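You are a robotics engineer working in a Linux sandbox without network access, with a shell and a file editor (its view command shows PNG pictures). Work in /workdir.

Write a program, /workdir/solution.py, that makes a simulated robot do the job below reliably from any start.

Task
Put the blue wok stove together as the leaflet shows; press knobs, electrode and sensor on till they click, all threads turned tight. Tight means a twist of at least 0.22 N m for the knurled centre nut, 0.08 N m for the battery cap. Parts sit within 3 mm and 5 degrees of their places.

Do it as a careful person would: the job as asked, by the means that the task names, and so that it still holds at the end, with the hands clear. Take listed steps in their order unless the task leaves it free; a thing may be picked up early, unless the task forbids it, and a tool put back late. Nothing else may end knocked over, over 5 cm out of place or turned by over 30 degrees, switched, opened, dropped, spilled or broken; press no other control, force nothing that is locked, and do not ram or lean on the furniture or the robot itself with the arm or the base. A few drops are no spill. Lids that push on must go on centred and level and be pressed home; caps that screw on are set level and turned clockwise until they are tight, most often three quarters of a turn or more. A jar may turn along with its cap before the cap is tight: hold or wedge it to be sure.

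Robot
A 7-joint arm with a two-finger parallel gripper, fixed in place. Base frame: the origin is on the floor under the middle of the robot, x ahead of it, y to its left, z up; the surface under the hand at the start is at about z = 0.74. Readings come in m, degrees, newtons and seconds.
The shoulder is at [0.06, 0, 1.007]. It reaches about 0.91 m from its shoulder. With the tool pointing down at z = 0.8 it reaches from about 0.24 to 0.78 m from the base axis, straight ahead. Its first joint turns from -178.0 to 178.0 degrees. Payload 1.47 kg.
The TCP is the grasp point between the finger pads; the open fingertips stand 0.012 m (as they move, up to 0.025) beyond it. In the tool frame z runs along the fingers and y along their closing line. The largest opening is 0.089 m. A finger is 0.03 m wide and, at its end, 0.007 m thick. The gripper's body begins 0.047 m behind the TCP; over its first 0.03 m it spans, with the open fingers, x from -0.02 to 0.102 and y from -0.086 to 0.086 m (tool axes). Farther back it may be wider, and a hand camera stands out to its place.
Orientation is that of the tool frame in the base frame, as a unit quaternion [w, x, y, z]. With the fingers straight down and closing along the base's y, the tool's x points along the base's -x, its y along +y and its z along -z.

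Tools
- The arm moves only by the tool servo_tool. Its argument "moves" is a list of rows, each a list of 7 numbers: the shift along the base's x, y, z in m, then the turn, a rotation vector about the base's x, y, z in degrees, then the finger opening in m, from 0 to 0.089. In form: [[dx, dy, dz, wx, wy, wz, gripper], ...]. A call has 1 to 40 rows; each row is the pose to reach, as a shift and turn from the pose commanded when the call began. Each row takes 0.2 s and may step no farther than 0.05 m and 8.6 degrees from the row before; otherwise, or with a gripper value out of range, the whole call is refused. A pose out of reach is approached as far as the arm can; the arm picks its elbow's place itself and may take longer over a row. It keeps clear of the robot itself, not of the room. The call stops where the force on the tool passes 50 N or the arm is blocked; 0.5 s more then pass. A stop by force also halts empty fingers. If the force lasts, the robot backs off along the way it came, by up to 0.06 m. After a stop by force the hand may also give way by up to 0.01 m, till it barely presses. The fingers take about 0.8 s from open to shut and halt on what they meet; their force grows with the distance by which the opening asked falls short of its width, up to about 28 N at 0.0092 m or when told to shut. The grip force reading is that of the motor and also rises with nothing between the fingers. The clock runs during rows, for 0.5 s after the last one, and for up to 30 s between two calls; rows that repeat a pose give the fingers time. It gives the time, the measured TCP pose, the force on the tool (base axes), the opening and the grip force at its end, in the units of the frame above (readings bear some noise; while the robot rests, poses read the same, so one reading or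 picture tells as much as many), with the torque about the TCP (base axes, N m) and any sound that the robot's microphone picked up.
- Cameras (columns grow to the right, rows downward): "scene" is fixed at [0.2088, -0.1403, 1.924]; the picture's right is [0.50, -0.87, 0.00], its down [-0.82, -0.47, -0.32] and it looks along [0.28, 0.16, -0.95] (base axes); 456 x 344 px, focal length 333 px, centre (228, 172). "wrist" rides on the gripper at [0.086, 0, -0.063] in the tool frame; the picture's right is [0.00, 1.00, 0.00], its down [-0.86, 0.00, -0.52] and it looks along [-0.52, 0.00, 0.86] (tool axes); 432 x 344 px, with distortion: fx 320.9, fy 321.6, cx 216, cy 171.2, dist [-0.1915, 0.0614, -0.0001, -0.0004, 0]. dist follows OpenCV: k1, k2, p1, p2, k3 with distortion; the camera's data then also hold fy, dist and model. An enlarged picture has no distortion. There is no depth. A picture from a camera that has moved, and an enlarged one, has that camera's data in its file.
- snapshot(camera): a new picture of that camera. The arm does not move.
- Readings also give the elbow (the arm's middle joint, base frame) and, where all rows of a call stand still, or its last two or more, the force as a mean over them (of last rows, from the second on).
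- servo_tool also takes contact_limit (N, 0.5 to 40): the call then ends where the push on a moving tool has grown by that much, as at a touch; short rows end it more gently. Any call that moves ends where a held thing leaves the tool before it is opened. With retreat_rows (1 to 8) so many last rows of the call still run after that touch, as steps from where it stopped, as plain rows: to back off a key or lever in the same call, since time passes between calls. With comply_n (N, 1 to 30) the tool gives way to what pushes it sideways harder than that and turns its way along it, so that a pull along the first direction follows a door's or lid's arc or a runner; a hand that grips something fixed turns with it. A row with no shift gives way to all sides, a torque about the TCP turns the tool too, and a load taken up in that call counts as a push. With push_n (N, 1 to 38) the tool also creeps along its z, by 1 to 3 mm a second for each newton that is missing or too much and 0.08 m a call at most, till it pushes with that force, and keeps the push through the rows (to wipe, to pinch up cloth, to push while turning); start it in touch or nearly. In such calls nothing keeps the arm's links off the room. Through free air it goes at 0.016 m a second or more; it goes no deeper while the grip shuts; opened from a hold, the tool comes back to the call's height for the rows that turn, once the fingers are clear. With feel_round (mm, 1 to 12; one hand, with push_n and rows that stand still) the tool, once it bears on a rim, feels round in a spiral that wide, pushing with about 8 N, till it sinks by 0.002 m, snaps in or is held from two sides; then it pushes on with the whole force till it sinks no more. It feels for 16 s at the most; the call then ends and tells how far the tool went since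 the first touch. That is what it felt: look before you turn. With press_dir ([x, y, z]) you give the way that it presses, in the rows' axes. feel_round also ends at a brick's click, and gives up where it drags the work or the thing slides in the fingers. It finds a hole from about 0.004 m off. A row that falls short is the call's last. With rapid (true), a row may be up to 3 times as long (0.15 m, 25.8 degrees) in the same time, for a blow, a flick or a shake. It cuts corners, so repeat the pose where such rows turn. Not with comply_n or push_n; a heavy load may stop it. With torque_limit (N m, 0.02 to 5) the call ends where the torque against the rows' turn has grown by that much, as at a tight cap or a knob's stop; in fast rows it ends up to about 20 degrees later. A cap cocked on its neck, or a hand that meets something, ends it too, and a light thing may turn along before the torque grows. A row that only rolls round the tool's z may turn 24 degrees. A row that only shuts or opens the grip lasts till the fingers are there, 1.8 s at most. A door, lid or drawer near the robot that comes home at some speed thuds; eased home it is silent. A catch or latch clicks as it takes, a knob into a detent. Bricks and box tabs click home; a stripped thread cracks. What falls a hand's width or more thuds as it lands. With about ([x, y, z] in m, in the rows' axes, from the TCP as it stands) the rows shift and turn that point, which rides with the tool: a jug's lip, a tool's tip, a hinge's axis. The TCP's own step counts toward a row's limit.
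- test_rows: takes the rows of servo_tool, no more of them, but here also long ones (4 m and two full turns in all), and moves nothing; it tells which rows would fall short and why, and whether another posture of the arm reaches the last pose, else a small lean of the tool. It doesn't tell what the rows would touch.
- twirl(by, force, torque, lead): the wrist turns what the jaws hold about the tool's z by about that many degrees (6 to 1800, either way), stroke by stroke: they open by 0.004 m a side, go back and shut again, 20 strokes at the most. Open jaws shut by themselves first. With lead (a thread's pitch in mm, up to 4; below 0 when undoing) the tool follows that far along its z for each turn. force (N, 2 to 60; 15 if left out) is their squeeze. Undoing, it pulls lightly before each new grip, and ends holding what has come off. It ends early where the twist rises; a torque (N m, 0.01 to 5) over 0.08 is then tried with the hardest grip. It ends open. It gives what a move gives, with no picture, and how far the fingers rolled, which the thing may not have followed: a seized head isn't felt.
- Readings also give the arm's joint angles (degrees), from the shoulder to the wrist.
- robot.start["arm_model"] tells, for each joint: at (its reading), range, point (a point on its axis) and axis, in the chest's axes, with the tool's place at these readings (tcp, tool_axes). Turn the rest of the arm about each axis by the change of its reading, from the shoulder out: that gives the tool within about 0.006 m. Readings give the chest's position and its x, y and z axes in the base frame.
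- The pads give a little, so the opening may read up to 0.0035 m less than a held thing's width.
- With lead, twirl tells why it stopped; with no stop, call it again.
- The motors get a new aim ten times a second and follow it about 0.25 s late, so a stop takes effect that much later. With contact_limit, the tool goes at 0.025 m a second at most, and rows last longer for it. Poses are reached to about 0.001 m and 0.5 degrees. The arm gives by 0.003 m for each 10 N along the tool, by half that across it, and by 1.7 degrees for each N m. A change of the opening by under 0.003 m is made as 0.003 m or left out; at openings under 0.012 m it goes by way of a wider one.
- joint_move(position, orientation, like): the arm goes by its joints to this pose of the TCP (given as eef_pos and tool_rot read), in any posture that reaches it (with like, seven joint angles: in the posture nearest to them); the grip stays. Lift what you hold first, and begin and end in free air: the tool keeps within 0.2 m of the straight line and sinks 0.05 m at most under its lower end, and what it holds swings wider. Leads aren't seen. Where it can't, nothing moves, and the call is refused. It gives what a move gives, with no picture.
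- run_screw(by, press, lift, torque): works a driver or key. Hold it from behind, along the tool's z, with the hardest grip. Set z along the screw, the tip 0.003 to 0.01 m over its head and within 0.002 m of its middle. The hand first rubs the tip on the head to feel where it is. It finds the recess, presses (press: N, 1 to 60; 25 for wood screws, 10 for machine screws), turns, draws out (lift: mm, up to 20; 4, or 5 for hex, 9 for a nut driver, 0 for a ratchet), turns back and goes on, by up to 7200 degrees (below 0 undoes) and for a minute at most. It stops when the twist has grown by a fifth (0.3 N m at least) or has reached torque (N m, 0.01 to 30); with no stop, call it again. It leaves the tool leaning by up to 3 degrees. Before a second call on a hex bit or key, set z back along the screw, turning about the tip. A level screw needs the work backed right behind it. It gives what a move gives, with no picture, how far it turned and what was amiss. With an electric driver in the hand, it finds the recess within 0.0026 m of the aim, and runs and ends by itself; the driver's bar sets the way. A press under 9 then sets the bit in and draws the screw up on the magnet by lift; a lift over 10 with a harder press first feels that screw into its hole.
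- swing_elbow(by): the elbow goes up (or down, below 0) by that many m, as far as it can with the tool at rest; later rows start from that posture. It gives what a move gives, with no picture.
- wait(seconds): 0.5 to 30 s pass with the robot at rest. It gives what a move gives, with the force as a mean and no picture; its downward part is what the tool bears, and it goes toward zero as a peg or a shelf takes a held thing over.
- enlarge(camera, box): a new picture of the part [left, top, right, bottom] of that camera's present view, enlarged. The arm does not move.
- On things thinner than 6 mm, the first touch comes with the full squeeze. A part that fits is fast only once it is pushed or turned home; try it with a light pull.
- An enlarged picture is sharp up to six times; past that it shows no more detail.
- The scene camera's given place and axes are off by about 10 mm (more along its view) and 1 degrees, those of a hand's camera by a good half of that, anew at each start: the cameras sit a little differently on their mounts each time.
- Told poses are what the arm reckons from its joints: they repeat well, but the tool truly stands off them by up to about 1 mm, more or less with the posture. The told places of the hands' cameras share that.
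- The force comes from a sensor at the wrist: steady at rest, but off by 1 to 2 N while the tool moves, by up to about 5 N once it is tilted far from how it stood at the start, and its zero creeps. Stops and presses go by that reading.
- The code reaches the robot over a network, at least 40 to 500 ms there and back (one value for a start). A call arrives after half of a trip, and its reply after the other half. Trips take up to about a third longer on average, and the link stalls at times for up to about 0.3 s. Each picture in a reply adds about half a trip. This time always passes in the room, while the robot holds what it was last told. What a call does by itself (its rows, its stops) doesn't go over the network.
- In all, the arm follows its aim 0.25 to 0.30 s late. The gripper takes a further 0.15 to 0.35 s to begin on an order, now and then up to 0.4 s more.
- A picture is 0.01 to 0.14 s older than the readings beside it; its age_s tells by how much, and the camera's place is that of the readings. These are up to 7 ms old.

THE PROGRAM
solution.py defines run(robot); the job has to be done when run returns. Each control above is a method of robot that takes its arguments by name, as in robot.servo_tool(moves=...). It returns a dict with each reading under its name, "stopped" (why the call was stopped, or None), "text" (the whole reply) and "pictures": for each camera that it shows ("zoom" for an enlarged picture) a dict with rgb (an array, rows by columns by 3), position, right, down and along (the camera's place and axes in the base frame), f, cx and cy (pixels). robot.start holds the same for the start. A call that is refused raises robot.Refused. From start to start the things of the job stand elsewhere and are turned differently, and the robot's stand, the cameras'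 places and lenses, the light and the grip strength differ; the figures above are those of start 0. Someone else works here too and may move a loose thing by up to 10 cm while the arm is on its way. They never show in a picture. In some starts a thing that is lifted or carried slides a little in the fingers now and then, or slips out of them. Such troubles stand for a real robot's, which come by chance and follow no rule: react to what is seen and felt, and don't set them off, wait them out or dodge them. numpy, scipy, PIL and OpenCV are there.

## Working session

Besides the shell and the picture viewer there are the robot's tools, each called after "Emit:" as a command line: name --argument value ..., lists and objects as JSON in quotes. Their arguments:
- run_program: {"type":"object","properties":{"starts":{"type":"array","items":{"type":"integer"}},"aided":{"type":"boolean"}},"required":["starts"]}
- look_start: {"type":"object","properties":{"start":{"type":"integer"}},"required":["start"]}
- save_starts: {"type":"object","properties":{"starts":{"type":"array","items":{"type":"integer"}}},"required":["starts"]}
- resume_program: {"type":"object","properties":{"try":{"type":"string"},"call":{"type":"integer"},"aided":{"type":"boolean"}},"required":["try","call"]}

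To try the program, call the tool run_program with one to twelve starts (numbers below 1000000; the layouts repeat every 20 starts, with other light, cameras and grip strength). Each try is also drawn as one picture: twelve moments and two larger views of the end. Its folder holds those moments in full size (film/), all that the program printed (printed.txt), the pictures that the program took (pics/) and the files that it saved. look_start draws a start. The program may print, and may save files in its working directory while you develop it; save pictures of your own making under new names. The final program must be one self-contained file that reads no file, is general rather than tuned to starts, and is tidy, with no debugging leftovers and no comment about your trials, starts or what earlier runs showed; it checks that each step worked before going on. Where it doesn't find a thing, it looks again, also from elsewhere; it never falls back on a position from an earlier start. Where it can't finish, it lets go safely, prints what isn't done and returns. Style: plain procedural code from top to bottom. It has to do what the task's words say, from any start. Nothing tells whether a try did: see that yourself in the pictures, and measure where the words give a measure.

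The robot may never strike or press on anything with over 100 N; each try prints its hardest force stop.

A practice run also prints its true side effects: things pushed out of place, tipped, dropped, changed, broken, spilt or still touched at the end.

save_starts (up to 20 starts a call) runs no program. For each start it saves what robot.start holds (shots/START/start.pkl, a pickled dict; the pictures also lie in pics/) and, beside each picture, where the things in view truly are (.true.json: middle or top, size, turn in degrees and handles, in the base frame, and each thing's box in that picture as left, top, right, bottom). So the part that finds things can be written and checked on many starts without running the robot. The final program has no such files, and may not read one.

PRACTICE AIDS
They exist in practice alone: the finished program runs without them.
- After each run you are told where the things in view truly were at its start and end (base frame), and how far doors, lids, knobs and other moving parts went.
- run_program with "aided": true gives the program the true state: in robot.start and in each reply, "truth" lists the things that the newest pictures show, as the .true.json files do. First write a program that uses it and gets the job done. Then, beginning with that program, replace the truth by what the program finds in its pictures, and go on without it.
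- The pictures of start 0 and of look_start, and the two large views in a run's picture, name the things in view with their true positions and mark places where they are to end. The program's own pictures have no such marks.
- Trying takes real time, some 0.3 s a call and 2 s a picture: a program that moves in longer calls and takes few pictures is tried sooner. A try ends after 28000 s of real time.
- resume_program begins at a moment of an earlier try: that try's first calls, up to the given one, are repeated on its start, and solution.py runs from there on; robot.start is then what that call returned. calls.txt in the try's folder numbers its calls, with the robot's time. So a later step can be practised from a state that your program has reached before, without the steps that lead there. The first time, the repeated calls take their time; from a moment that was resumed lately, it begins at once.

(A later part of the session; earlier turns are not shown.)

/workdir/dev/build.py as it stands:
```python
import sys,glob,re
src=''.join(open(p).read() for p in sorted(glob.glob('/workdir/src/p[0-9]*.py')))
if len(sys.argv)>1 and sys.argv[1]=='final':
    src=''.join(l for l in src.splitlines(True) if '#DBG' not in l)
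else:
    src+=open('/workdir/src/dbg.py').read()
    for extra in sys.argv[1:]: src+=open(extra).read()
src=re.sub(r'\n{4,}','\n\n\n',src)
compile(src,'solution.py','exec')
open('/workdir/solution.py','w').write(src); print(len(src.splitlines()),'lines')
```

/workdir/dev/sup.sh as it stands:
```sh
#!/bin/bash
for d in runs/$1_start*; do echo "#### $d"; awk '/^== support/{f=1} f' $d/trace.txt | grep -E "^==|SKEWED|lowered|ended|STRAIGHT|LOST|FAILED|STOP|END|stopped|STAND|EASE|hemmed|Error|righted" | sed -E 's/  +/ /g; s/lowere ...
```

Emit:
run_program --starts '[4,6,7,8,9]' --aided true

```text
start 4: the program ran to its end; ended at 435 s after 260 calls; force stops 0; side effects: none; picture: runs/045_start4/film.png
truly, at the start (base frame, m): wok stove body middle [0.401, -0.296, 0.792], turned -133.0 degrees; drip pan middle [0.466, -0.056, 0.749], turned 129.0 degrees; air collar middle [0.563, -0.211, 0.749], turned 122.0 degrees; burner body middle [0.266, -0.464, 0.754], turned 138.0 degrees; large flame ring middle [0.655, 0.13, 0.753], turned -60.0 degrees; small flame ring middle [0.643, -0.094, 0.75], turned 38.0 degrees; burner cap middle [0.36, -0.541, 0.748], turned 32.0 degrees; wind shield middle [0.835, -0.169, 0.77], turned -48.0 degrees; igniter battery middle [0.331, -0.689, 0.765], turned 9.0 degrees; pan support middle [0.219, -0.564, 0.803], turned -47.0 degrees; pan support middle [0.193, -0.589, 0.803], turned -47.0 degrees; pan support middle [0.166, -0.613, 0.803], turned -47.0 degrees; pan support middle [0.14, -0.638, 0.803], turned -47.0 degrees; knurled centre nut middle [0.084, -0.552, 0.75], turned 108.0 degrees; battery cap middle [0.227, -0.36, 0.757], turned 9.0 degrees; valve knob middle [0.327, -0.075, 0.751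], turned 39.0 degrees
truly, at the end (base frame, m): wok stove body middle [0.401, -0.296, 0.792], turned -133.0 degrees; drip pan middle [0.466, -0.056, 0.749], turned 129.0 degrees; air collar middle [0.563, -0.211, 0.749], turned 122.0 degrees; burner body middle [0.266, -0.464, 0.754], turned 138.0 degrees; large flame ring middle [0.655, 0.13, 0.753], turned -60.0 degrees; small flame ring middle [0.643, -0.094, 0.75], turned 38.0 degrees; burner cap middle [0.36, -0.541, 0.748], turned 32.0 degrees; wind shield middle [0.422, -0.315, 0.81], turned -25.0 degrees; igniter battery middle [0.331, -0.689, 0.765], turned 9.0 degrees; pan support middle [0.518, -0.31, 0.831], turned 2.0 degrees; pan support middle [0.424, -0.411, 0.831], turned -88.0 degrees; pan support middle [0.416, -0.217, 0.831], turned 92.0 degrees; pan support middle [0.324, -0.317, 0.831], turned -178.0 degrees; knurled centre nut middle [0.084, -0.552, 0.75], turned 108.0 degrees; spark electrode middle [0.136, -0.306, 0.776], turned -123.0 degrees; flame sensor middle [0.109, -0.348, 0.776], turned -123.0 degrees

start 6: the program ran to its end; ended at 569 s after 310 calls; force stops 0; side effects: none; picture: runs/045_start6/film.png
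truly, at the start (base frame, m): wok stove body middle [0.465, -0.284, 0.792], turned -141.0 degrees; drip pan middle [0.521, 0.002, 0.749], turned -132.0 degrees; air collar middle [0.61, -0.078, 0.749], turned -127.0 degrees; burner body middle [0.317, -0.482, 0.754], turned -145.0 degrees; large flame ring middle [0.681, 0.116, 0.753], turned -153.0 degrees; small flame ring middle [0.633, -0.174, 0.75], turned -101.0 degrees; burner cap middle [0.284, -0.154, 0.748], turned -130.0 degrees; wind shield middle [0.819, -0.096, 0.77], turned -114.0 degrees; igniter battery middle [0.285, -0.342, 0.765], turned 122.0 degrees; pan support middle [0.284, -0.612, 0.803], turned -60.0 degrees; pan support middle [0.253, -0.63, 0.803], turned -60.0 degrees; pan support middle [0.222, -0.648, 0.803], turned -60.0 degrees; pan support middle [0.191, -0.666, 0.803], turned -60.0 degrees; knurled centre nut middle [0.227, -0.21, 0.75], turned -130.0 degrees; battery cap middle [0.017, -0.406, 0.757], turned -175.0 degrees; valve knob middle [0.186, -0.529, 0.751], turned 107.0 degrees
truly, at the end (base frame, m): wok stove body middle [0.465, -0.284, 0.792], turned -141.0 degrees; drip pan middle [0.521, 0.002, 0.749], turned -132.0 degrees; air collar middle [0.61, -0.078, 0.749], turned -127.0 degrees; burner body middle [0.317, -0.482, 0.754], turned -145.0 degrees; large flame ring middle [0.681, 0.116, 0.753], turned -153.0 degrees; small flame ring middle [0.633, -0.174, 0.75], turned -101.0 degrees; burner cap middle [0.284, -0.154, 0.748], turned -130.0 degrees; wind shield middle [0.482, -0.305, 0.81], turned -86.0 degrees; igniter battery middle [0.285, -0.342, 0.765], turned 122.0 degrees; pan support middle [0.578, -0.315, 0.831], turned -6.0 degrees; pan support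 middle [0.47, -0.401, 0.831], turned -96.0 degrees; pan support middle [0.491, -0.208, 0.831], turned 84.0 degrees; pan support middle [0.385, -0.293, 0.831], turned 174.0 degrees; knurled centre nut middle [0.227, -0.21, 0.75], turned -130.0 degrees; battery cap middle [0.017, -0.406, 0.757], turned -175.0 degrees; valve knob middle [0.186, -0.529, 0.751], turned 107.0 degrees

start 7: the program ran to its end; ended at 401 s after 254 calls; force stops 0; side effects: none; picture: runs/045_start7/film.png
truly, at the start (base frame, m): wok stove body middle [0.455, 0.032, 0.792], turned -89.0 degrees; drip pan middle [0.344, 0.257, 0.749], turned -102.0 degrees; air collar middle [0.52, 0.2, 0.749], turned 27.0 degrees; burner body middle [0.552, -0.195, 0.754], turned -78.0 degrees; large flame ring middle [0.357, 0.502, 0.753], turned -164.0 degrees; small flame ring middle [0.664, 0.215, 0.75], turned 6.0 degrees; wind shield middle [0.557, 0.417, 0.77], turned -96.0 degrees; igniter battery middle [0.712, -0.352, 0.765], turned -124.0 degrees; pan support middle [0.555, -0.35, 0.803], turned 18.0 degrees; pan support middle [0.566, -0.384, 0.803], turned 18.0 degrees; pan support middle [0.577, -0.418, 0.803], turned 18.0 degrees; pan support middle [0.589, -0.453, 0.803], turned 18.0 degrees; spark electrode middle [0.421, -0.219, 0.776], turned -94.0 degrees; flame sensor middle [0.417, -0.269, 0.776], turned -94.0 degrees; valve knob middle [0.355, -0.141, 0.751], turned 37.0 degrees; valve knob middle [0.43, -0.156, 0.751], turned -70.0 degrees
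truly, at the end (base frame, m): wok stove body middle [0.455, 0.032, 0.792], turned -89.0 degrees; drip pan middle [0.344, 0.257, 0.749], turned -102.0 degrees; air collar middle [0.52, 0.2, 0.749], turned 27.0 degrees; large flame ring middle [0.357, 0.502, 0.753], turned -164.0 degrees; small flame ring middle [0.664, 0.215, 0.75], turned 6.0 degrees; burner cap middle [0.446, -0.413, 0.748], turned -136.0 degrees; wind shield middle [0.482, 0.031, 0.81], turned -156.0 degrees; igniter battery middle [0.712, -0.352, 0.765], turned -124.0 degrees; pan support middle [0.548, 0.103, 0.831], turned 46.0 degrees; pan support middle [0.55, -0.035, 0.831], turned -44.0 degrees; pan support middle [0.411, 0.1, 0.831], turned 136.0 degrees; pan support middle [0.414, -0.038, 0.831], turned -134.0 degrees; knurled centre nut middle [0.377, -0.435, 0.75], turned 126.0 degrees; spark electrode middle [0.421, -0.219, 0.776], turned -94.0 degrees; battery cap middle [0.333, -0.361, 0.757], turned 79.0 degrees; valve knob middle [0.355, -0.141, 0.751], turned 37.0 degrees

start 8: the program ran to its end; ended at 579 s after 277 calls; force stops 0; side effects: none; picture: runs/045_start8/film.png
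truly, at the start (base frame, m): wok stove body middle [0.399, -0.286, 0.792], turned -135.0 degrees; drip pan middle [0.507, -0.081, 0.749], turned -139.0 degrees; air collar middle [0.489, 0.051, 0.749], turned 135.0 degrees; burner body middle [0.307, -0.49, 0.754], turned -143.0 degrees; large flame ring middle [0.616, 0.126, 0.753], turned -93.0 degrees; small flame ring middle [0.573, -0.22, 0.75], turned -132.0 degrees; burner cap middle [0.324, -0.714, 0.748], turned 167.0 degrees; wind shield middle [0.77, -0.128, 0.77], turned 31.0 degrees; igniter battery middle [0.14, -0.351, 0.765], turned -67.0 degrees; pan support middle [0.2, -0.546, 0.803], turned -38.0 degrees; pan support middle [0.178, -0.574, 0.803], turned -38.0 degrees; pan support middle [0.156, -0.602, 0.803], turned -38.0 degrees; pan support middle [0.134, -0.631, 0.803], turned -38.0 degrees; knurled centre nut middle [0.022, -0.671, 0.75], turned -115.0 degrees; spark electrode middle [0.053, -0.43, 0.776], turned -98.0 degrees; flame sensor middle [0.046, -0.479, 0.776], turned -98.0 degrees
truly, at the end (base frame, m): wok stove body middle [0.399, -0.286, 0.792], turned -135.0 degrees; drip pan middle [0.507, -0.081, 0.749], turned -139.0 degrees; air collar middle [0.489, 0.051, 0.749], turned 135.0 degrees; large flame ring middle [0.616, 0.126, 0.753], turned -93.0 degrees; small flame ring middle [0.573, -0.22, 0.75], turned -132.0 degrees; burner cap middle [0.324, -0.714, 0.748], turned 167.0 degrees; wind shield middle [0.417, -0.306, 0.81], turned -9.0 degrees; igniter battery middle [0.14, -0.351, 0.765], turned -67.0 degrees; pan support middle [0.515, -0.304, 0.831], turned 0.0 degrees; pan support middle [0.418, -0.401, 0.831], turned -90.0 degrees; pan support middle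 [0.417, -0.207, 0.831], turned 90.0 degrees; pan support middle [0.321, -0.303, 0.831], turned -180.0 degrees; knurled centre nut middle [0.022, -0.671, 0.75], turned -115.0 degrees; battery cap middle [-0.001, -0.599, 0.757], turned -53.0 degrees; valve knob middle [0.216, -0.349, 0.751], turned 74.0 degrees; valve knob middle [0.137, -0.423, 0.751], turned -39.0 degrees

start 9: the program ran to its end; ended at 527 s after 315 calls; force stops 0; side effects: none; picture: runs/045_start9/film.png
truly, at the start (base frame, m): wok stove body middle [0.525, 0.074, 0.792], turned -89.0 degrees; drip pan middle [0.415, 0.311, 0.749], turned -82.0 degrees; air collar middle [0.66, 0.241, 0.749], turned 76.0 degrees; burner body middle [0.662, -0.135, 0.754], turned -2.0 degrees; large flame ring middle [0.434, 0.479, 0.753], turned 108.0 degrees; small flame ring middle [0.574, 0.249, 0.75], turned 109.0 degrees; burner cap middle [0.496, -0.171, 0.748], turned 51.0 degrees; wind shield middle [0.673, 0.454, 0.77], turned -19.0 degrees; igniter battery middle [0.373, -0.1, 0.765], turned -117.0 degrees; pan support middle [0.663, -0.282, 0.803], turned 11.0 degrees; pan support middle [0.67, -0.317, 0.803], turned 11.0 degrees; pan support middle [0.677, -0.353, 0.803], turned 11.0 degrees; pan support middle [0.684, -0.388, 0.803], turned 11.0 degrees; knurled centre nut middle [0.398, -0.403, 0.75], turned -66.0 degrees; spark electrode middle [0.552, -0.264, 0.776], turned -88.0 degrees; flame sensor middle [0.554, -0.313, 0.776], turned -88.0 degrees
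truly, at the end (base frame, m): wok stove body middle [0.525, 0.074, 0.792], turned -89.0 degrees; drip pan middle [0.415, 0.311, 0.749], turned -82.0 degrees; air collar middle [0.66, 0.241, 0.749], turned 76.0 degrees; burner body middle [0.662, -0.135, 0.754], turned -2.0 degrees; large flame ring middle [0.434, 0.479, 0.753], turned 108.0 degrees; small flame ring middle [0.574, 0.249, 0.75], turned 109.0 degrees; burner cap middle [0.496, -0.171, 0.748], turned 51.0 degrees; wind shield middle [0.553, 0.074, 0.81], turned -34.0 degrees; igniter battery middle [0.373, -0.1, 0.765], turned -117.0 degrees; pan support middle [0.62, 0.144, 0.831], turned 46.0 degrees; pan support middle [0.621, 0.007, 0.831], turned -44.0 degrees; pan support middle [0.482, 0.143, 0.831], turned 136.0 degrees; pan support middle [0.483, 0.005, 0.831], turned -135.0 degrees; knurled centre nut middle [0.398, -0.403, 0.75], turned -66.0 degrees; battery cap middle [0.526, -0.443, 0.757], turned 79.0 degrees; valve knob middle [0.411, -0.333, 0.751], turned -49.0 degrees
```

```bash
cd /workdir && W=330 dev/sup.sh 045
```

```text
#### runs/045_start4
 
support 1 SKEWED 10 -7 foot [10.7 -0 -8.76] L(-1 0)34.2 L(2 0)34.4 L(5 0)35.0 L(8 0)35.2 L(-4 0)33.9 L(-7 0)15.7 hemmed 4.2 righted 10.2 ended 0.7 0.71 t0 
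support 2 SKEWED 4 -6 foot [ 9.29 -0 -1.97] L(-1 0)28.0 L(2 0)28.2 L(5 0)28.4 L(8 0)28.6 L(-4 0)27.8 L(-7 0)8.2 hemmed 6.0 righted 3.6 ended 0.4 0.72 t0 
support 3 SKEWED 20 5 foot [ -8.83 0 -20.77] L(-1 0)46.6 L(2 0)20.7 hemmed 5.1 righted 20.6 ended 0.2 0.8 t0 
support 4 SKEWED 12 4 foot [ -6.17 0 -11.93] L(-1 0)37.4 L(2 0)37.0 L(5 0)12.2 hemmed 7.1 righted 11.5 ended 0.8 0.73 t0 END 435.4 cpu 50 

#### runs/045_start6
 
support 1 SKEWED 10 -7 foot [11.54 -0 -8.2 ] L(-1 0)39.8 L(2 0)40.3 L(5 0)40.4 L(8 0)40.5 L(-4 0)39.6 L(-7 0)18.6 hemmed 5.3 righted 15.4 ended 0.8 0.78 t0 
support 2 SKEWED 4 -6 foot [ 8.99 -0 -2.94] L(-1 0)28.6 L(2 0)28.8 L(5 0)29.0 L(8 0)29.3 L(-4 0)28.3 L(-7 0)9.9 hemmed 6.5 righted 4.3 ended 0.1 0.77 t0 
support 3 SKEWED 20 5 foot [ -9.45 -0 -19.98] L(-1 0)46.0 L(2 0)45.9 L(5 0)20.6 hemmed 4.7 righted 20.0 ended 0.3 0.76 t0 
support 4 SKEWED 12 4 foot [ -6.75 -0 -12.43] L(-1 0)43.9 L(2 0)43.7 L(5 0)18.7 hemmed 4.4 righted 17.9 ended 0.8 0.75 t0 END 569.1 cpu 84 

#### runs/045_start7
 
support 1 SKEWED 10 -7 foot [10.88 0 -8.58] L(-1 0)45.3 L(2 0)45.6 L(5 0)45.7 L(8 0)46.1 L(-4 0)45.2 L(-7 0)20.3 hemmed 4.9 righted 21.1 ended 1.0 0.77 t0 
support 2 SKEWED 20 5 foot [ -9.18 0 -19.89] L(-1 0)45.7 L(2 0)45.4 L(5 0)20.8 hemmed 3.7 righted 20.2 ended 0.2 0.77 t0 
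support 3 SKEWED 6 10 foot [-16.02 0 -5.83] L(-1 0)37.0 L(2 0)36.6 L(5 0)11.5 hemmed 6.3 righted 10.9 ended 0.5 0.74 t0 
support 4 !left the tool SKEWED 5 -4 foot [ 6.99 0 -4.99] LOST support L(-1 0)0.1 ended 1.0 0.79 t0 END 401.2 cpu 53 

#### runs/045_start8
 
support 1 SKEWED 10 -7 foot [11.82 -0 -8.62] L(-1 0)34.7 L(2 0)35.3 L(5 0)35.4 L(8 0)35.7 L(-4 0)34.1 L(-7 0)12.9 hemmed 5.5 righted 10.8 ended 0.6 0.7 t0 
support 2 SKEWED 4 -6 foot [ 9.89 -0 -3.21] L(-1 0)28.1 L(2 0)28.4 L(5 0)28.7 L(8 0)29.1 L(-4 0)27.8 L(-7 0)9.2 hemmed 5.3 righted 3.8 ended 2.8 0.74 t3 STR ended 0.3 0.7 t0 
support 3 SKEWED 20 5 foot [ -8.78 0 -19.76] L(-1 0)44.9 L(2 0)44.8 L(5 0)19.7 hemmed 4.9 righted 19.1 ended 0.4 0.75 t0 
support 4 SKEWED 12 4 foot [ -6.05 -0 -12.47] L(-1 0)38.1 L(2 0)37.9 L(5 0)12.9 hemmed 5.4 righted 12.5 ended 0.6 0.76 t0 END 578.7 cpu 50 

#### runs/045_start9
 
support 1 SKEWED 10 -7 foot [12.23 -0 -8.24] L(-1 0)33.0 L(2 0)33.5 L(5 0)33.9 L(8 0)34.3 L(-4 0)32.6 L(-7 0)32.3 L(-10 0)15.2 hemmed 5.4 righted 9.0 ended 0.6 0.66 t0 
support 2 SKEWED 20 5 foot [ -8.16 0 -19.8 ] L(-1 0)45.4 L(2 0)45.1 L(5 0)20.3 hemmed 4.0 righted 19.9 ended 2.9 0.79 t3 STR ended 2.8 0.8 t3 STR ended 0.5 0.77 t0 
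support 3 SKEWED 6 10 foot [-16.21 0 -6.11] L(-1 0)32.1 L(2 0)31.8 L(5 0)6.7 hemmed 6.9 righted 6.2 ended 0.2 0.77 t0 
support 4 SKEWED 5 -4 foot [ 6.24 0 -4.03] L(-1 0)30.0 L(2 0)30.2 L(5 0)30.5 L(8 0)30.8 L(-4 0)5.1 hemmed 5.4 righted 5.4 ended 0.8 0.76 t0 END 526.8 cpu 57 
```

```bash
cd /workdir && python3 dev/build.py final && python3 dev/lint.py 100 && python3 dev/build.py && cat dev/sum.py | head -30
```

```text
2046 lines
undefined set()
state never read set() never set set()
2155 lines
# compact view of what was unusual in runs: sum.py prefix
import sys,glob,re,numpy as np
def nums(s): return [float(x) for x in re.findall(r'-?\d+\.?\d*(?:e-?\d+)?',s)]
for d in sorted(sum([glob.glob('/workdir/runs/%s*'%a) for a in sys.argv[1:]],[]),key=lambda d:(d.split('/')[-1][:3],int(d.split('start')[-1]))):
    try: lines=open(d+'/trace.txt').read().splitlines()
    except Exception: print(d,'no trace'); continue
    print('#',d.split('/')[-1],open(d+'/printed.txt').read().strip()[-100:].replace('\n',' ') if 1 else '',lines[-1])
    name='survey'; out={}
    for l in lines:
        l=re.sub(r'\s+',' ',l.strip()).replace('[ ','[').replace(' ]',']').replace('np.float64','').replace('array','')
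        if l.startswith('=='): name=' '.join(l.split()[1:-1]); plans=0; low=0; continue
        o=out.setdefault(name,[]); k=l.split(' ')[0]; v=nums(l)
        if k=='plan':
            plans+=1
            if plans>1 or 'None' in l: o.append('PLAN'+(' None' if 'None' in l else ''))
        elif k=='hover':
            if v[3]<0.35 or max(map(abs,v[:2]))>2.5: o.append(l[:90])
        elif k=='down':
            if max(map(abs,v[:3]))>1.6: o.append(l)
        elif k=='slide':
            t=nums(l.split('TRUE')[1]) if 'TRUE' in l else [0]*4
            if max(map(abs,v[:6]))>1.6 or max(v[6:8])<0.15 or 2.2<max(map(abs,t[:3]))<20: o.append('slide %s %s T%s'%(np.round(v[:6],1).tolist(),v[6:8],np.round(t[:4],1).tolist()))
        elif k=='stove' and name!='survey':
            if v[4]<1.5 or max(map(abs,v[:2]))>2: o.append(l)
        elif k=='lowered':
            if v[5]>2.5 or v[1] or v[0] not in (0,-1): o.append('low%s h%s'%(v[:2],v[5]))
        elif k=='started':
            if abs(v[1]-110)>6 or abs(v[0]+0.8)>2: o.append(l[:100])
        elif k=='fast':
            if 'nut' not in name and name!='battery cap' or v[0]>4: o.append(l)
```

Emit:
run_program --starts '[174,175,176,177,178,179,180,181,182,183,184,185]' --aided true

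```text
start 174: the program ran to its end; ended at 1172 s after 592 calls; force stops 0; side effects: none; picture: runs/046_start174/film.png
truly, at the start (base frame, m): wok stove body middle [0.484, 0.23, 0.792], turned -90.0 degrees; drip pan middle [0.357, 0.447, 0.749], turned -84.0 degrees; air collar middle [0.693, 0.309, 0.749], turned -2.0 degrees; burner body middle [0.546, 0.016, 0.754], turned -105.0 degrees; large flame ring middle [0.379, 0.605, 0.753], turned 177.0 degrees; small flame ring middle [0.493, 0.465, 0.75], turned -82.0 degrees; burner cap middle [0.388, 0.037, 0.748], turned -168.0 degrees; wind shield middle [0.693, 0.61, 0.77], turned 174.0 degrees; igniter battery middle [0.688, 0.117, 0.765], turned 48.0 degrees; pan support middle [0.67, -0.109, 0.803], turned 7.0 degrees; pan support middle [0.674, -0.145, 0.803], turned 7.0 degrees; pan support middle [0.678, -0.18, 0.803], turned 7.0 degrees; pan support middle [0.682, -0.216, 0.803], turned 7.0 degrees; knurled centre nut middle [0.689, 0.182, 0.75], turned -16.0 degrees; spark electrode middle [0.412, -0.045, 0.776], turned -82.0 degrees; flame sensor middle [0.419, -0.094, 0.776], turned -82.0 degrees
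truly, at the end (base frame, m): wok stove body middle [0.484, 0.23, 0.792], turned -90.0 degrees; drip pan middle [0.509, 0.229, 0.795], turned -114.0 degrees; burner body middle [0.511, 0.23, 0.821], turned -80.0 degrees; large flame ring middle [0.51, 0.23, 0.832], turned 167.0 degrees; small flame ring middle [0.511, 0.23, 0.833], turned -152.0 degrees; burner cap middle [0.511, 0.23, 0.857], turned -138.0 degrees; wind shield middle [0.51, 0.23, 0.81], turned -159.0 degrees; pan support middle [0.578, 0.299, 0.831], turned 45.0 degrees; pan support middle [0.578, 0.161, 0.831], turned -45.0 degrees; pan support middle [0.442, 0.298, 0.831], turned 135.0 degrees; pan support middle [0.442, 0.161, 0.831], turned -135.0 degrees; spark electrode middle [0.51, 0.308, 0.82], turned 14.0 degrees; flame sensor middle [0.51, 0.152, 0.82], turned 21.0 degrees; battery cap middle [0.355, 0.144, 0.821], turned 33.0 degrees; valve knob middle [0.355, 0.315, 0.797], turned 86.0 degrees; valve knob middle [0.355, 0.259, 0.797], turned -22.0 degrees
The stove is put together.

start 175: the program ran to its end; ended at 1098 s after 585 calls; force stops 0; side effects: none; picture: runs/046_start175/film.png
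truly, at the start (base frame, m): wok stove body middle [0.464, 0.017, 0.792], turned -88.0 degrees; drip pan middle [0.412, 0.305, 0.749], turned -107.0 degrees; air collar middle [0.526, 0.257, 0.749], turned -4.0 degrees; burner body middle [0.544, -0.191, 0.754], turned -91.0 degrees; large flame ring middle [0.361, 0.502, 0.753], turned -37.0 degrees; small flame ring middle [0.596, 0.198, 0.75], turned 79.0 degrees; burner cap middle [0.36, -0.161, 0.748], turned -154.0 degrees; wind shield middle [0.674, 0.425, 0.77], turned -10.0 degrees; igniter battery middle [0.482, -0.404, 0.765], turned -133.0 degrees; pan support middle [0.637, -0.289, 0.803], turned 6.0 degrees; pan support middle [0.641, -0.324, 0.803], turned 6.0 degrees; pan support middle [0.645, -0.36, 0.803], turned 6.0 degrees; pan support middle [0.649, -0.396, 0.803], turned 6.0 degrees; knurled centre nut middle [0.541, -0.478, 0.75], turned -39.0 degrees; battery cap middle [0.311, -0.319, 0.757], turned -28.0 degrees; valve knob middle [0.505, -0.309, 0.751], turned 25.0 degrees
truly, at the end (base frame, m): wok stove body middle [0.464, 0.017, 0.792], turned -88.0 degrees; drip pan middle [0.49, 0.018, 0.795], turned -131.0 degrees; burner body middle [0.49, 0.018, 0.821], turned -66.0 degrees; large flame ring middle [0.49, 0.017, 0.832], turned -30.0 degrees; small flame ring middle [0.49, 0.017, 0.833], turned 101.0 degrees; burner cap middle [0.491, 0.018, 0.857], turned -102.0 degrees; wind shield middle [0.491, 0.018, 0.81], turned -34.0 degrees; pan support middle [0.556, 0.088, 0.831], turned 47.0 degrees; pan support middle [0.561, -0.049, 0.831], turned -43.0 degrees; pan support middle [0.419, 0.083, 0.831], turned 137.0 degrees; pan support middle [0.424, -0.053, 0.831], turned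 -133.0 degrees; spark electrode middle [0.488, 0.096, 0.82], turned 57.0 degrees; flame sensor middle [0.493, -0.06, 0.82], turned -118.0 degrees; battery cap middle [0.338, -0.074, 0.821], turned 61.0 degrees; valve knob middle [0.332, 0.097, 0.797], turned 118.0 degrees; valve knob middle [0.334, 0.041, 0.797], turned 128.0 degrees
The stove is put together.

start 176: the program ran to its end; ended at 1223 s after 634 calls; force stops 0; side effects: none; picture: runs/046_start176/film.png
truly, at the start (base frame, m): wok stove body middle [0.475, -0.275, 0.792], turned -135.0 degrees; drip pan middle [0.557, 0.008, 0.749], turned 112.0 degrees; air collar middle [0.358, -0.093, 0.749], turned -124.0 degrees; burner body middle [0.36, -0.469, 0.754], turned -164.0 degrees; large flame ring middle [0.713, 0.148, 0.753], turned -55.0 degrees; small flame ring middle [0.686, -0.223, 0.75], turned -129.0 degrees; burner cap middle [0.081, -0.635, 0.748], turned -128.0 degrees; wind shield middle [0.813, -0.108, 0.77], turned 154.0 degrees; pan support middle [0.273, -0.543, 0.803], turned -48.0 degrees; pan support middle [0.246, -0.567, 0.803], turned -48.0 degrees; pan support middle [0.219, -0.591, 0.803], turned -48.0 degrees; pan support middle [0.193, -0.615, 0.803], turned -48.0 degrees; knurled centre nut middle [0.214, -0.732, 0.75], turned 68.0 degrees; battery cap middle [0.337, -0.677, 0.757], turned 175.0 degrees; valve knob middle [0.005, -0.455, 0.751], turned -39.0 degrees; valve knob middle [0.058, -0.41, 0.751], turned 111.0 degrees
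truly, at the end (base frame, m): wok stove body middle [0.475, -0.275, 0.792], turned -135.0 degrees; drip pan middle [0.493, -0.294, 0.795], turned 81.0 degrees; burner body middle [0.494, -0.294, 0.821], turned -147.0 degrees; large flame ring middle [0.494, -0.293, 0.832], turned -46.0 degrees; small flame ring middle [0.494, -0.293, 0.833], turned -134.0 degrees; burner cap middle [0.494, -0.294, 0.857], turned -74.0 degrees; wind shield middle [0.494, -0.294, 0.81], turned -170.0 degrees; pan support middle [0.59, -0.294, 0.831], turned 0.0 degrees; pan support middle [0.494, -0.39, 0.831], turned -90.0 degrees; pan support middle [0.493, -0.197, 0.831], turned 90.0 degrees; pan support middle [0.397, -0.294, 0.831], turned -180.0 degrees; spark electrode middle [0.549, -0.238, 0.82], turned -5.0 degrees; flame sensor middle [0.439, -0.349, 0.82], turned 0.0 degrees; battery cap middle [0.323, -0.245, 0.821], turned -113.0 degrees; valve knob middle [0.444, -0.124, 0.797], turned -169.0 degrees; valve knob middle [0.365, -0.203, 0.797], turned 63.0 degrees
The stove is put together.

start 177: the program ran to its end; ended at 1144 s after 616 calls; force stops 0; side effects: none; picture: runs/046_start177/film.png
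truly, at the start (base frame, m): wok stove body middle [0.527, 0.072, 0.792], turned -90.0 degrees; drip pan middle [0.408, 0.298, 0.749], turned -87.0 degrees; air collar middle [0.544, 0.238, 0.749], turned -35.0 degrees; burner body middle [0.689, -0.147, 0.754], turned 2.0 degrees; large flame ring middle [0.422, 0.498, 0.753], turned -91.0 degrees; small flame ring middle [0.723, 0.305, 0.75], turned 60.0 degrees; burner cap middle [0.527, -0.108, 0.748], turned -85.0 degrees; wind shield middle [0.69, 0.482, 0.77], turned 72.0 degrees; igniter battery middle [0.519, -0.209, 0.765], turned -60.0 degrees; pan support middle [0.622, -0.261, 0.803], turned -2.0 degrees; pan support middle [0.62, -0.297, 0.803], turned -2.0 degrees; pan support middle [0.619, -0.333, 0.803], turned -2.0 degrees; pan support middle [0.618, -0.369, 0.803], turned -2.0 degrees; knurled centre nut middle [0.576, -0.181, 0.75], turned 31.0 degrees; battery cap middle [0.838, -0.252, 0.757], turned -126.0 degrees; valve knob middle [0.45, -0.171, 0.751], turned 100.0 degrees
truly, at the end (base frame, m): wok stove body middle [0.527, 0.072, 0.792], turned -90.0 degrees; drip pan middle [0.553, 0.071, 0.795], turned -112.0 degrees; burner body middle [0.553, 0.072, 0.821], turned 32.0 degrees; large flame ring middle [0.553, 0.072, 0.832], turned -141.0 degrees; small flame ring middle [0.553, 0.073, 0.833], turned -81.0 degrees; burner cap middle [0.554, 0.072, 0.857], turned -60.0 degrees; wind shield middle [0.553, 0.072, 0.81], turned 97.0 degrees; pan support middle [0.621, 0.14, 0.831], turned 45.0 degrees; pan support middle [0.622, 0.003, 0.831], turned -45.0 degrees; pan support middle [0.485, 0.14, 0.831], turned 135.0 degrees; pan support middle [0.485, 0.003, 0.831], turned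 -135.0 degrees; spark electrode middle [0.553, 0.15, 0.82], turned 25.0 degrees; flame sensor middle [0.553, -0.006, 0.82], turned -150.0 degrees; battery cap middle [0.398, -0.014, 0.821], turned -69.0 degrees; valve knob middle [0.398, 0.157, 0.797], turned -180.0 degrees; valve knob middle [0.398, 0.101, 0.797], turned -124.0 degrees
The stove is put together.

start 178: the program ran to its end; ended at 1175 s after 623 calls; force stops 0; side effects: none; picture: runs/046_start178/film.png
truly, at the start (base frame, m): wok stove body middle [0.503, 0.083, 0.792], turned -88.0 degrees; drip pan middle [0.402, 0.313, 0.749], turned -92.0 degrees; air collar middle [0.513, 0.314, 0.749], turned -75.0 degrees; burner body middle [0.682, -0.132, 0.754], turned 178.0 degrees; large flame ring middle [0.379, 0.502, 0.753], turned -57.0 degrees; small flame ring middle [0.688, 0.264, 0.75], turned 102.0 degrees; burner cap middle [0.708, -0.333, 0.748], turned 148.0 degrees; wind shield middle [0.603, 0.503, 0.77], turned 178.0 degrees; igniter battery middle [0.432, -0.24, 0.765], turned -59.0 degrees; pan support middle [0.615, -0.251, 0.803], turned 0.0 degrees; pan support middle [0.615, -0.287, 0.803], turned 0.0 degrees; pan support middle [0.615, -0.323, 0.803], turned 0.0 degrees; pan support middle [0.615, -0.359, 0.803], turned 0.0 degrees; knurled centre nut middle [0.567, -0.092, 0.75], turned -97.0 degrees; spark electrode middle [0.358, -0.162, 0.776], turned -85.0 degrees; flame sensor middle [0.362, -0.212, 0.776], turned -85.0 degrees
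truly, at the end (base frame, m): wok stove body middle [0.503, 0.083, 0.792], turned -88.0 degrees; drip pan middle [0.529, 0.084, 0.795], turned -115.0 degrees; burner body middle [0.53, 0.084, 0.821], turned -160.0 degrees; large flame ring middle [0.529, 0.084, 0.832], turned -81.0 degrees; small flame ring middle [0.53, 0.084, 0.833], turned 82.0 degrees; burner cap middle [0.53, 0.084, 0.857], turned -165.0 degrees; wind shield middle [0.529, 0.084, 0.81], turned 144.0 degrees; pan support middle [0.596, 0.154, 0.831], turned 46.0 degrees; pan support middle [0.6, 0.018, 0.831], turned -44.0 degrees; pan support middle [0.459, 0.151, 0.831], turned 136.0 degrees; pan support middle [0.463, 0.014, 0.831], turned -134.0 degrees; spark electrode middle [0.527, 0.162, 0.82], turned 36.0 degrees; flame sensor middle [0.531, 0.006, 0.82], turned -138.0 degrees; battery cap middle [0.377, -0.006, 0.821], turned -2.0 degrees; valve knob middle [0.375, 0.053, 0.797], turned -133.0 degrees; valve knob middle [0.374, 0.109, 0.797], turned 21.0 degrees
The stove is put together.

start 179: the program ran to its end; ended at 1172 s after 634 calls; force stops 0; side effects: none; picture: runs/046_start179/film.png
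truly, at the start (base frame, m): wok stove body middle [0.493, 0.095, 0.792], turned 86.0 degrees; drip pan middle [0.423, 0.366, 0.749], turned -19.0 degrees; air collar middle [0.563, 0.306, 0.749], turned -118.0 degrees; burner body middle [0.681, -0.162, 0.754], turned -99.0 degrees; large flame ring middle [0.402, 0.561, 0.753], turned -146.0 degrees; small flame ring middle [0.671, 0.27, 0.75], turned 98.0 degrees; burner cap middle [0.563, -0.091, 0.748], turned 79.0 degrees; wind shield middle [0.651, 0.481, 0.77], turned -168.0 degrees; igniter battery middle [0.74, -0.354, 0.765], turned 161.0 degrees; pan support middle [0.625, -0.262, 0.803], turned -2.0 degrees; pan support middle [0.623, -0.298, 0.803], turned -2.0 degrees; pan support middle [0.622, -0.334, 0.803], turned -2.0 degrees; pan support middle [0.621, -0.37, 0.803], turned -2.0 degrees; knurled centre nut middle [0.426, -0.075, 0.75], turned 138.0 degrees; battery cap middle [0.623, -0.47, 0.757], turned 0.0 degrees; valve knob middle [0.493, -0.131, 0.751], turned 132.0 degrees
truly, at the end (base frame, m): wok stove body middle [0.493, 0.095, 0.792], turned 86.0 degrees; drip pan middle [0.466, 0.097, 0.795], turned -48.0 degrees; burner body middle [0.468, 0.097, 0.821], turned -73.0 degrees; large flame ring middle [0.468, 0.097, 0.832], turned 131.0 degrees; small flame ring middle [0.467, 0.096, 0.833], turned 73.0 degrees; burner cap middle [0.467, 0.096, 0.857], turned 100.0 degrees; wind shield middle [0.467, 0.096, 0.81], turned -136.0 degrees; pan support middle [0.394, 0.034, 0.831], turned -139.0 degrees; pan support middle [0.404, 0.171, 0.831], turned 131.0 degrees; pan support middle [0.531, 0.024, 0.831], turned -49.0 degrees; pan support middle [0.54, 0.161, 0.831], turned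 41.0 degrees; spark electrode middle [0.462, 0.019, 0.82], turned 31.0 degrees; flame sensor middle [0.472, 0.175, 0.82], turned 38.0 degrees; battery cap middle [0.628, 0.172, 0.821], turned 88.0 degrees; valve knob middle [0.616, 0.001, 0.797], turned 149.0 degrees; valve knob middle [0.624, 0.113, 0.797], turned -19.0 degrees
The stove is put together.

start 180: the program ran to its end; ended at 1313 s after 598 calls; force stops 0; side effects: none; picture: runs/046_start180/film.png
truly, at the start (base frame, m): wok stove body middle [0.534, 0.03, 0.792], turned -90.0 degrees; drip pan middle [0.425, 0.277, 0.749], turned -9.0 degrees; air collar middle [0.546, 0.216, 0.749], turned -117.0 degrees; burner body middle [0.652, -0.185, 0.754], turned -91.0 degrees; large flame ring middle [0.417, 0.441, 0.753], turned 102.0 degrees; small flame ring middle [0.668, 0.218, 0.75], turned -83.0 degrees; burner cap middle [0.45, -0.138, 0.748], turned 16.0 degrees; wind shield middle [0.689, 0.395, 0.77], turned 23.0 degrees; igniter battery middle [0.553, -0.138, 0.765], turned -33.0 degrees; pan support middle [0.644, -0.34, 0.803], turned -15.0 degrees; pan support middle [0.635, -0.375, 0.803], turned -15.0 degrees; pan support middle [0.625, -0.409, 0.803], turned -15.0 degrees; pan support middle [0.616, -0.444, 0.803], turned -15.0 degrees; knurled centre nut middle [0.543, -0.247, 0.75], turned -177.0 degrees; battery cap middle [0.523, -0.339, 0.757], turned 107.0 degrees; valve knob middle [0.346, -0.223, 0.751], turned 158.0 degrees
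truly, at the end (base frame, m): wok stove body middle [0.534, 0.03, 0.792], turned -90.0 degrees; drip pan middle [0.56, 0.03, 0.795], turned -28.0 degrees; burner body middle [0.561, 0.03, 0.821], turned -70.0 degrees; large flame ring middle [0.56, 0.03, 0.832], turned 57.0 degrees; small flame ring middle [0.56, 0.03, 0.833], turned -107.0 degrees; burner cap middle [0.56, 0.03, 0.857], turned 81.0 degrees; wind shield middle [0.56, 0.03, 0.81], turned -3.0 degrees; pan support middle [0.629, 0.098, 0.831], turned 45.0 degrees; pan support middle [0.628, -0.038, 0.831], turned -45.0 degrees; pan support middle [0.492, 0.098, 0.831], turned 135.0 degrees; pan support middle [0.492, -0.038, 0.831], turned -135.0 degrees; spark electrode middle [0.56, 0.108, 0.82], turned 40.0 degrees; flame sensor middle [0.56, -0.048, 0.82], turned -135.0 degrees; battery cap middle [0.405, -0.056, 0.821], turned -168.0 degrees; valve knob middle [0.405, 0.115, 0.797], turned -106.0 degrees; valve knob middle [0.405, 0.003, 0.797], turned 157.0 degrees
The stove is put together.

start 181: the program ran to its end; ended at 1427 s after 652 calls; force stops 0; side effects: none; picture: runs/046_start181/film.png
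truly, at the start (base frame, m): wok stove body middle [0.502, -0.011, 0.792], turned -89.0 degrees; drip pan middle [0.414, 0.239, 0.749], turned -100.0 degrees; air collar middle [0.583, 0.144, 0.749], turned -2.0 degrees; burner body middle [0.563, -0.237, 0.754], turned -75.0 degrees; large flame ring middle [0.416, 0.408, 0.753], turned -91.0 degrees; small flame ring middle [0.71, 0.167, 0.75], turned -104.0 degrees; burner cap middle [0.567, -0.475, 0.748], turned -67.0 degrees; wind shield middle [0.617, 0.33, 0.77], turned -90.0 degrees; igniter battery middle [0.586, -0.39, 0.765], turned 166.0 degrees; pan support middle [0.759, -0.366, 0.803], turned -28.0 degrees; pan support middle [0.742, -0.398, 0.803], turned -28.0 degrees; pan support middle [0.725, -0.43, 0.803], turned -28.0 degrees; pan support middle [0.708, -0.462, 0.803], turned -28.0 degrees; knurled centre nut middle [0.355, -0.34, 0.75], turned -165.0 degrees; battery cap middle [0.538, -0.345, 0.757], turned -7.0 degrees; valve knob middle [0.358, -0.237, 0.751], turned 32.0 degrees
truly, at the end (base frame, m): wok stove body middle [0.502, -0.011, 0.792], turned -89.0 degrees; drip pan middle [0.528, -0.01, 0.795], turned -150.0 degrees; burner body middle [0.529, -0.011, 0.821], turned -53.0 degrees; large flame ring middle [0.528, -0.011, 0.832], turned -165.0 degrees; small flame ring middle [0.528, -0.011, 0.833], turned 167.0 degrees; burner cap middle [0.529, -0.011, 0.857], turned -21.0 degrees; wind shield middle [0.529, -0.01, 0.81], turned -134.0 degrees; pan support middle [0.596, 0.06, 0.831], turned 46.0 degrees; pan support middle [0.598, -0.079, 0.831], turned -44.0 degrees; pan support middle [0.458, 0.057, 0.831], turned 136.0 degrees; pan support middle [0.461, -0.08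, 0.831], turned -134.0 degrees; spark electrode middle [0.527, 0.067, 0.82], turned 69.0 degrees; flame sensor middle [0.53, -0.089, 0.82], turned -119.0 degrees; battery cap middle [0.375, -0.099, 0.821], turned 77.0 degrees; valve knob middle [0.373, 0.016, 0.797], turned 22.0 degrees; valve knob middle [0.372, 0.072, 0.797], turned 180.0 degrees
The stove is put together.

start 182: the program ran to its end; ended at 1157 s after 600 calls; force stops 0; side effects: none; picture: runs/046_start182/film.png
truly, at the start (base frame, m): wok stove body middle [0.45, -0.35, 0.792], turned -139.0 degrees; drip pan middle [0.512, -0.09, 0.749], turned -141.0 degrees; air collar middle [0.649, -0.3, 0.749], turned 51.0 degrees; burner body middle [0.347, -0.573, 0.754], turned -136.0 degrees; large flame ring middle [0.688, 0.072, 0.753], turned 36.0 degrees; small flame ring middle [0.593, -0.227, 0.75], turned -141.0 degrees; burner cap middle [0.128, -0.535, 0.748], turned 72.0 degrees; wind shield middle [0.757, -0.146, 0.77], turned 54.0 degrees; igniter battery middle [0.115, -0.644, 0.765], turned -47.0 degrees; pan support middle [0.319, -0.68, 0.803], turned -45.0 degrees; pan support middle [0.294, -0.705, 0.803], turned -45.0 degrees; pan support middle [0.268, -0.731, 0.803], turned -45.0 degrees; pan support middle [0.242, -0.756, 0.803], turned -45.0 degrees; knurled centre nut middle [0.034, -0.578, 0.75], turned 23.0 degrees; spark electrode middle [0.214, -0.385, 0.776], turned -134.0 degrees; flame sensor middle [0.18, -0.421, 0.776], turned -134.0 degrees
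truly, at the end (base frame, m): wok stove body middle [0.45, -0.35, 0.792], turned -139.0 degrees; drip pan middle [0.467, -0.37, 0.795], turned -157.0 degrees; burner body middle [0.467, -0.371, 0.821], turned -112.0 degrees; large flame ring middle [0.468, -0.37, 0.832], turned 37.0 degrees; small flame ring middle [0.467, -0.37, 0.833], turned -70.0 degrees; burner cap middle [0.468, -0.37, 0.857], turned 112.0 degrees; wind shield middle [0.467, -0.37, 0.81], turned 4.0 degrees; pan support middle [0.564, -0.378, 0.831], turned -4.0 degrees; pan support middle [0.46, -0.466, 0.831], turned -94.0 degrees; pan support middle [0.474, -0.274, 0.831], turned 85.0 degrees; pan support middle [0.371, -0.364, 0.831], turned 176.0 degrees; spark electrode middle [0.526, -0.319, 0.82], turned -24.0 degrees; flame sensor middle [0.408, -0.421, 0.82], turned 160.0 degrees; battery cap middle [0.301, -0.309, 0.821], turned 20.0 degrees; valve knob middle [0.346, -0.27, 0.797], turned 22.0 degrees; valve knob middle [0.431, -0.197, 0.797], turned -172.0 degrees
The stove is put together.

start 183: the program ran to its end; ended at 1299 s after 612 calls; force stops 0; side effects: none; picture: runs/046_start183/film.png
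truly, at the start (base frame, m): wok stove body middle [0.524, 0.022, 0.792], turned -91.0 degrees; drip pan middle [0.426, 0.228, 0.749], turned -90.0 degrees; air collar middle [0.536, 0.182, 0.749], turned -29.0 degrees; burner body middle [0.602, -0.19, 0.754], turned -79.0 degrees; large flame ring middle [0.399, 0.415, 0.753], turned 73.0 degrees; small flame ring middle [0.745, 0.196, 0.75], turned -65.0 degrees; burner cap middle [0.793, -0.224, 0.748], turned 2.0 degrees; wind shield middle [0.635, 0.384, 0.77], turned 161.0 degrees; igniter battery middle [0.743, -0.274, 0.765], turned -174.0 degrees; pan support middle [0.618, -0.294, 0.803], turned -2.0 degrees; pan support middle [0.617, -0.33, 0.803], turned -2.0 degrees; pan support middle [0.616, -0.366, 0.803], turned -2.0 degrees; pan support middle [0.614, -0.402, 0.803], turned -2.0 degrees; knurled centre nut middle [0.367, -0.155, 0.75], turned 8.0 degrees; spark electrode middle [0.488, -0.28, 0.776], turned -99.0 degrees; flame sensor middle [0.48, -0.33, 0.776], turned -99.0 degrees
truly, at the end (base frame, m): wok stove body middle [0.524, 0.022, 0.792], turned -91.0 degrees; drip pan middle [0.55, 0.022, 0.795], turned -105.0 degrees; burner body middle [0.55, 0.021, 0.821], turned -56.0 degrees; large flame ring middle [0.55, 0.022, 0.832], turned 28.0 degrees; small flame ring middle [0.551, 0.022, 0.833], turned -116.0 degrees; burner cap middle [0.551, 0.022, 0.857], turned 7.0 degrees; wind shield middle [0.55, 0.022, 0.81], turned 110.0 degrees; pan support middle [0.619, 0.089, 0.831], turned 44.0 degrees; pan support middle [0.617, -0.047, 0.831], turned -46.0 degrees; pan support middle [0.483, 0.091, 0.831], turned 134.0 degrees; pan support middle [0.48, -0.045, 0.831], turned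 -136.0 degrees; spark electrode middle [0.552, 0.1, 0.82], turned 25.0 degrees; flame sensor middle [0.549, -0.056, 0.82], turned -151.0 degrees; battery cap middle [0.394, -0.061, 0.821], turned 107.0 degrees; valve knob middle [0.397, 0.11, 0.797], turned 75.0 degrees; valve knob middle [0.396, 0.054, 0.797], turned 49.0 degrees
The stove is put together.

start 184: the program ran to its end; ended at 1174 s after 606 calls; force stops 0; side effects: none; picture: runs/046_start184/film.png
truly, at the start (base frame, m): wok stove body middle [0.401, -0.296, 0.792], turned -133.0 degrees; drip pan middle [0.466, -0.056, 0.749], turned 129.0 degrees; air collar middle [0.563, -0.211, 0.749], turned 122.0 degrees; burner body middle [0.266, -0.464, 0.754], turned 138.0 degrees; large flame ring middle [0.655, 0.13, 0.753], turned -60.0 degrees; small flame ring middle [0.643, -0.094, 0.75], turned 38.0 degrees; burner cap middle [0.36, -0.541, 0.748], turned 32.0 degrees; wind shield middle [0.835, -0.169, 0.77], turned -48.0 degrees; igniter battery middle [0.331, -0.689, 0.765], turned 9.0 degrees; pan support middle [0.219, -0.564, 0.803], turned -47.0 degrees; pan support middle [0.193, -0.589, 0.803], turned -47.0 degrees; pan support middle [0.166, -0.613, 0.803], turned -47.0 degrees; pan support middle [0.14, -0.638, 0.803], turned -47.0 degrees; knurled centre nut middle [0.084, -0.552, 0.75], turned 108.0 degrees; battery cap middle [0.227, -0.36, 0.757], turned 9.0 degrees; valve knob middle [0.327, -0.075, 0.751], turned 39.0 degrees
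truly, at the end (base frame, m): wok stove body middle [0.401, -0.296, 0.792], turned -133.0 degrees; drip pan middle [0.42, -0.314, 0.795], turned 111.0 degrees; burner body middle [0.421, -0.314, 0.821], turned 160.0 degrees; large flame ring middle [0.421, -0.314, 0.832], turned -47.0 degrees; small flame ring middle [0.421, -0.314, 0.833], turned 21.0 degrees; burner cap middle [0.421, -0.314, 0.857], turned 50.0 degrees; wind shield middle [0.42, -0.313, 0.81], turned -15.0 degrees; pan support middle [0.517, -0.31, 0.831], turned 2.0 degrees; pan support middle [0.425, -0.41, 0.831], turned -88.0 degrees; pan support middle [0.416, -0.217, 0.831], turned 92.0 degrees; pan support middle [0.324, -0.318, 0.831], turned -178.0 degrees; spark electrode middle [0.473, -0.256, 0.82], turned 2.0 degrees; flame sensor middle [0.368, -0.371, 0.82], turned -173.0 degrees; battery cap middle [0.248, -0.272, 0.821], turned 122.0 degrees; valve knob middle [0.288, -0.228, 0.797], turned 68.0 degrees; valve knob middle [0.326, -0.187, 0.797], turned 56.0 degrees
The stove is put together.

start 185: the program ran to its end; ended at 1145 s after 618 calls; force stops 0; side effects: none; picture: runs/046_start185/film.png
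truly, at the start (base frame, m): wok stove body middle [0.484, 0.03, 0.792], turned -90.0 degrees; drip pan middle [0.363, 0.255, 0.749], turned -87.0 degrees; air collar middle [0.492, 0.243, 0.749], turned 53.0 degrees; burner body middle [0.564, -0.192, 0.754], turned -166.0 degrees; large flame ring middle [0.352, 0.486, 0.753], turned 96.0 degrees; small flame ring middle [0.558, 0.259, 0.75], turned 92.0 degrees; burner cap middle [0.44, -0.153, 0.748], turned -173.0 degrees; wind shield middle [0.601, 0.478, 0.77], turned 120.0 degrees; igniter battery middle [0.773, -0.303, 0.765], turned 152.0 degrees; pan support middle [0.546, -0.355, 0.803], turned -8.0 degrees; pan support middle [0.541, -0.391, 0.803], turned -8.0 degrees; pan support middle [0.536, -0.426, 0.803], turned -8.0 degrees; pan support middle [0.531, -0.462, 0.803], turned -8.0 degrees; knurled centre nut middle [0.407, -0.422, 0.75], turned 28.0 degrees; spark electrode middle [0.4, -0.265, 0.776], turned -90.0 degrees; flame sensor middle [0.4, -0.315, 0.776], turned -90.0 degrees
truly, at the end (base frame, m): wok stove body middle [0.484, 0.03, 0.792], turned -90.0 degrees; drip pan middle [0.51, 0.03, 0.795], turned -111.0 degrees; burner body middle [0.509, 0.03, 0.821], turned -142.0 degrees; large flame ring middle [0.51, 0.03, 0.832], turned 87.0 degrees; small flame ring middle [0.51, 0.03, 0.833], turned 47.0 degrees; burner cap middle [0.51, 0.03, 0.857], turned -148.0 degrees; wind shield middle [0.51, 0.031, 0.81], turned 75.0 degrees; pan support middle [0.579, 0.098, 0.831], turned 45.0 degrees; pan support middle [0.578, -0.038, 0.831], turned -45.0 degrees; pan support middle [0.441, 0.098, 0.831], turned 135.0 degrees; pan support middle [0.442, -0.038, 0.831], turned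 -135.0 degrees; spark electrode middle [0.51, 0.108, 0.82], turned 40.0 degrees; flame sensor middle [0.51, -0.048, 0.82], turned -135.0 degrees; battery cap middle [0.355, -0.056, 0.821], turned 121.0 degrees; valve knob middle [0.355, 0.115, 0.797], turned 113.0 degrees; valve knob middle [0.355, 0.003, 0.797], turned -104.0 degrees
The stove is put together.
```

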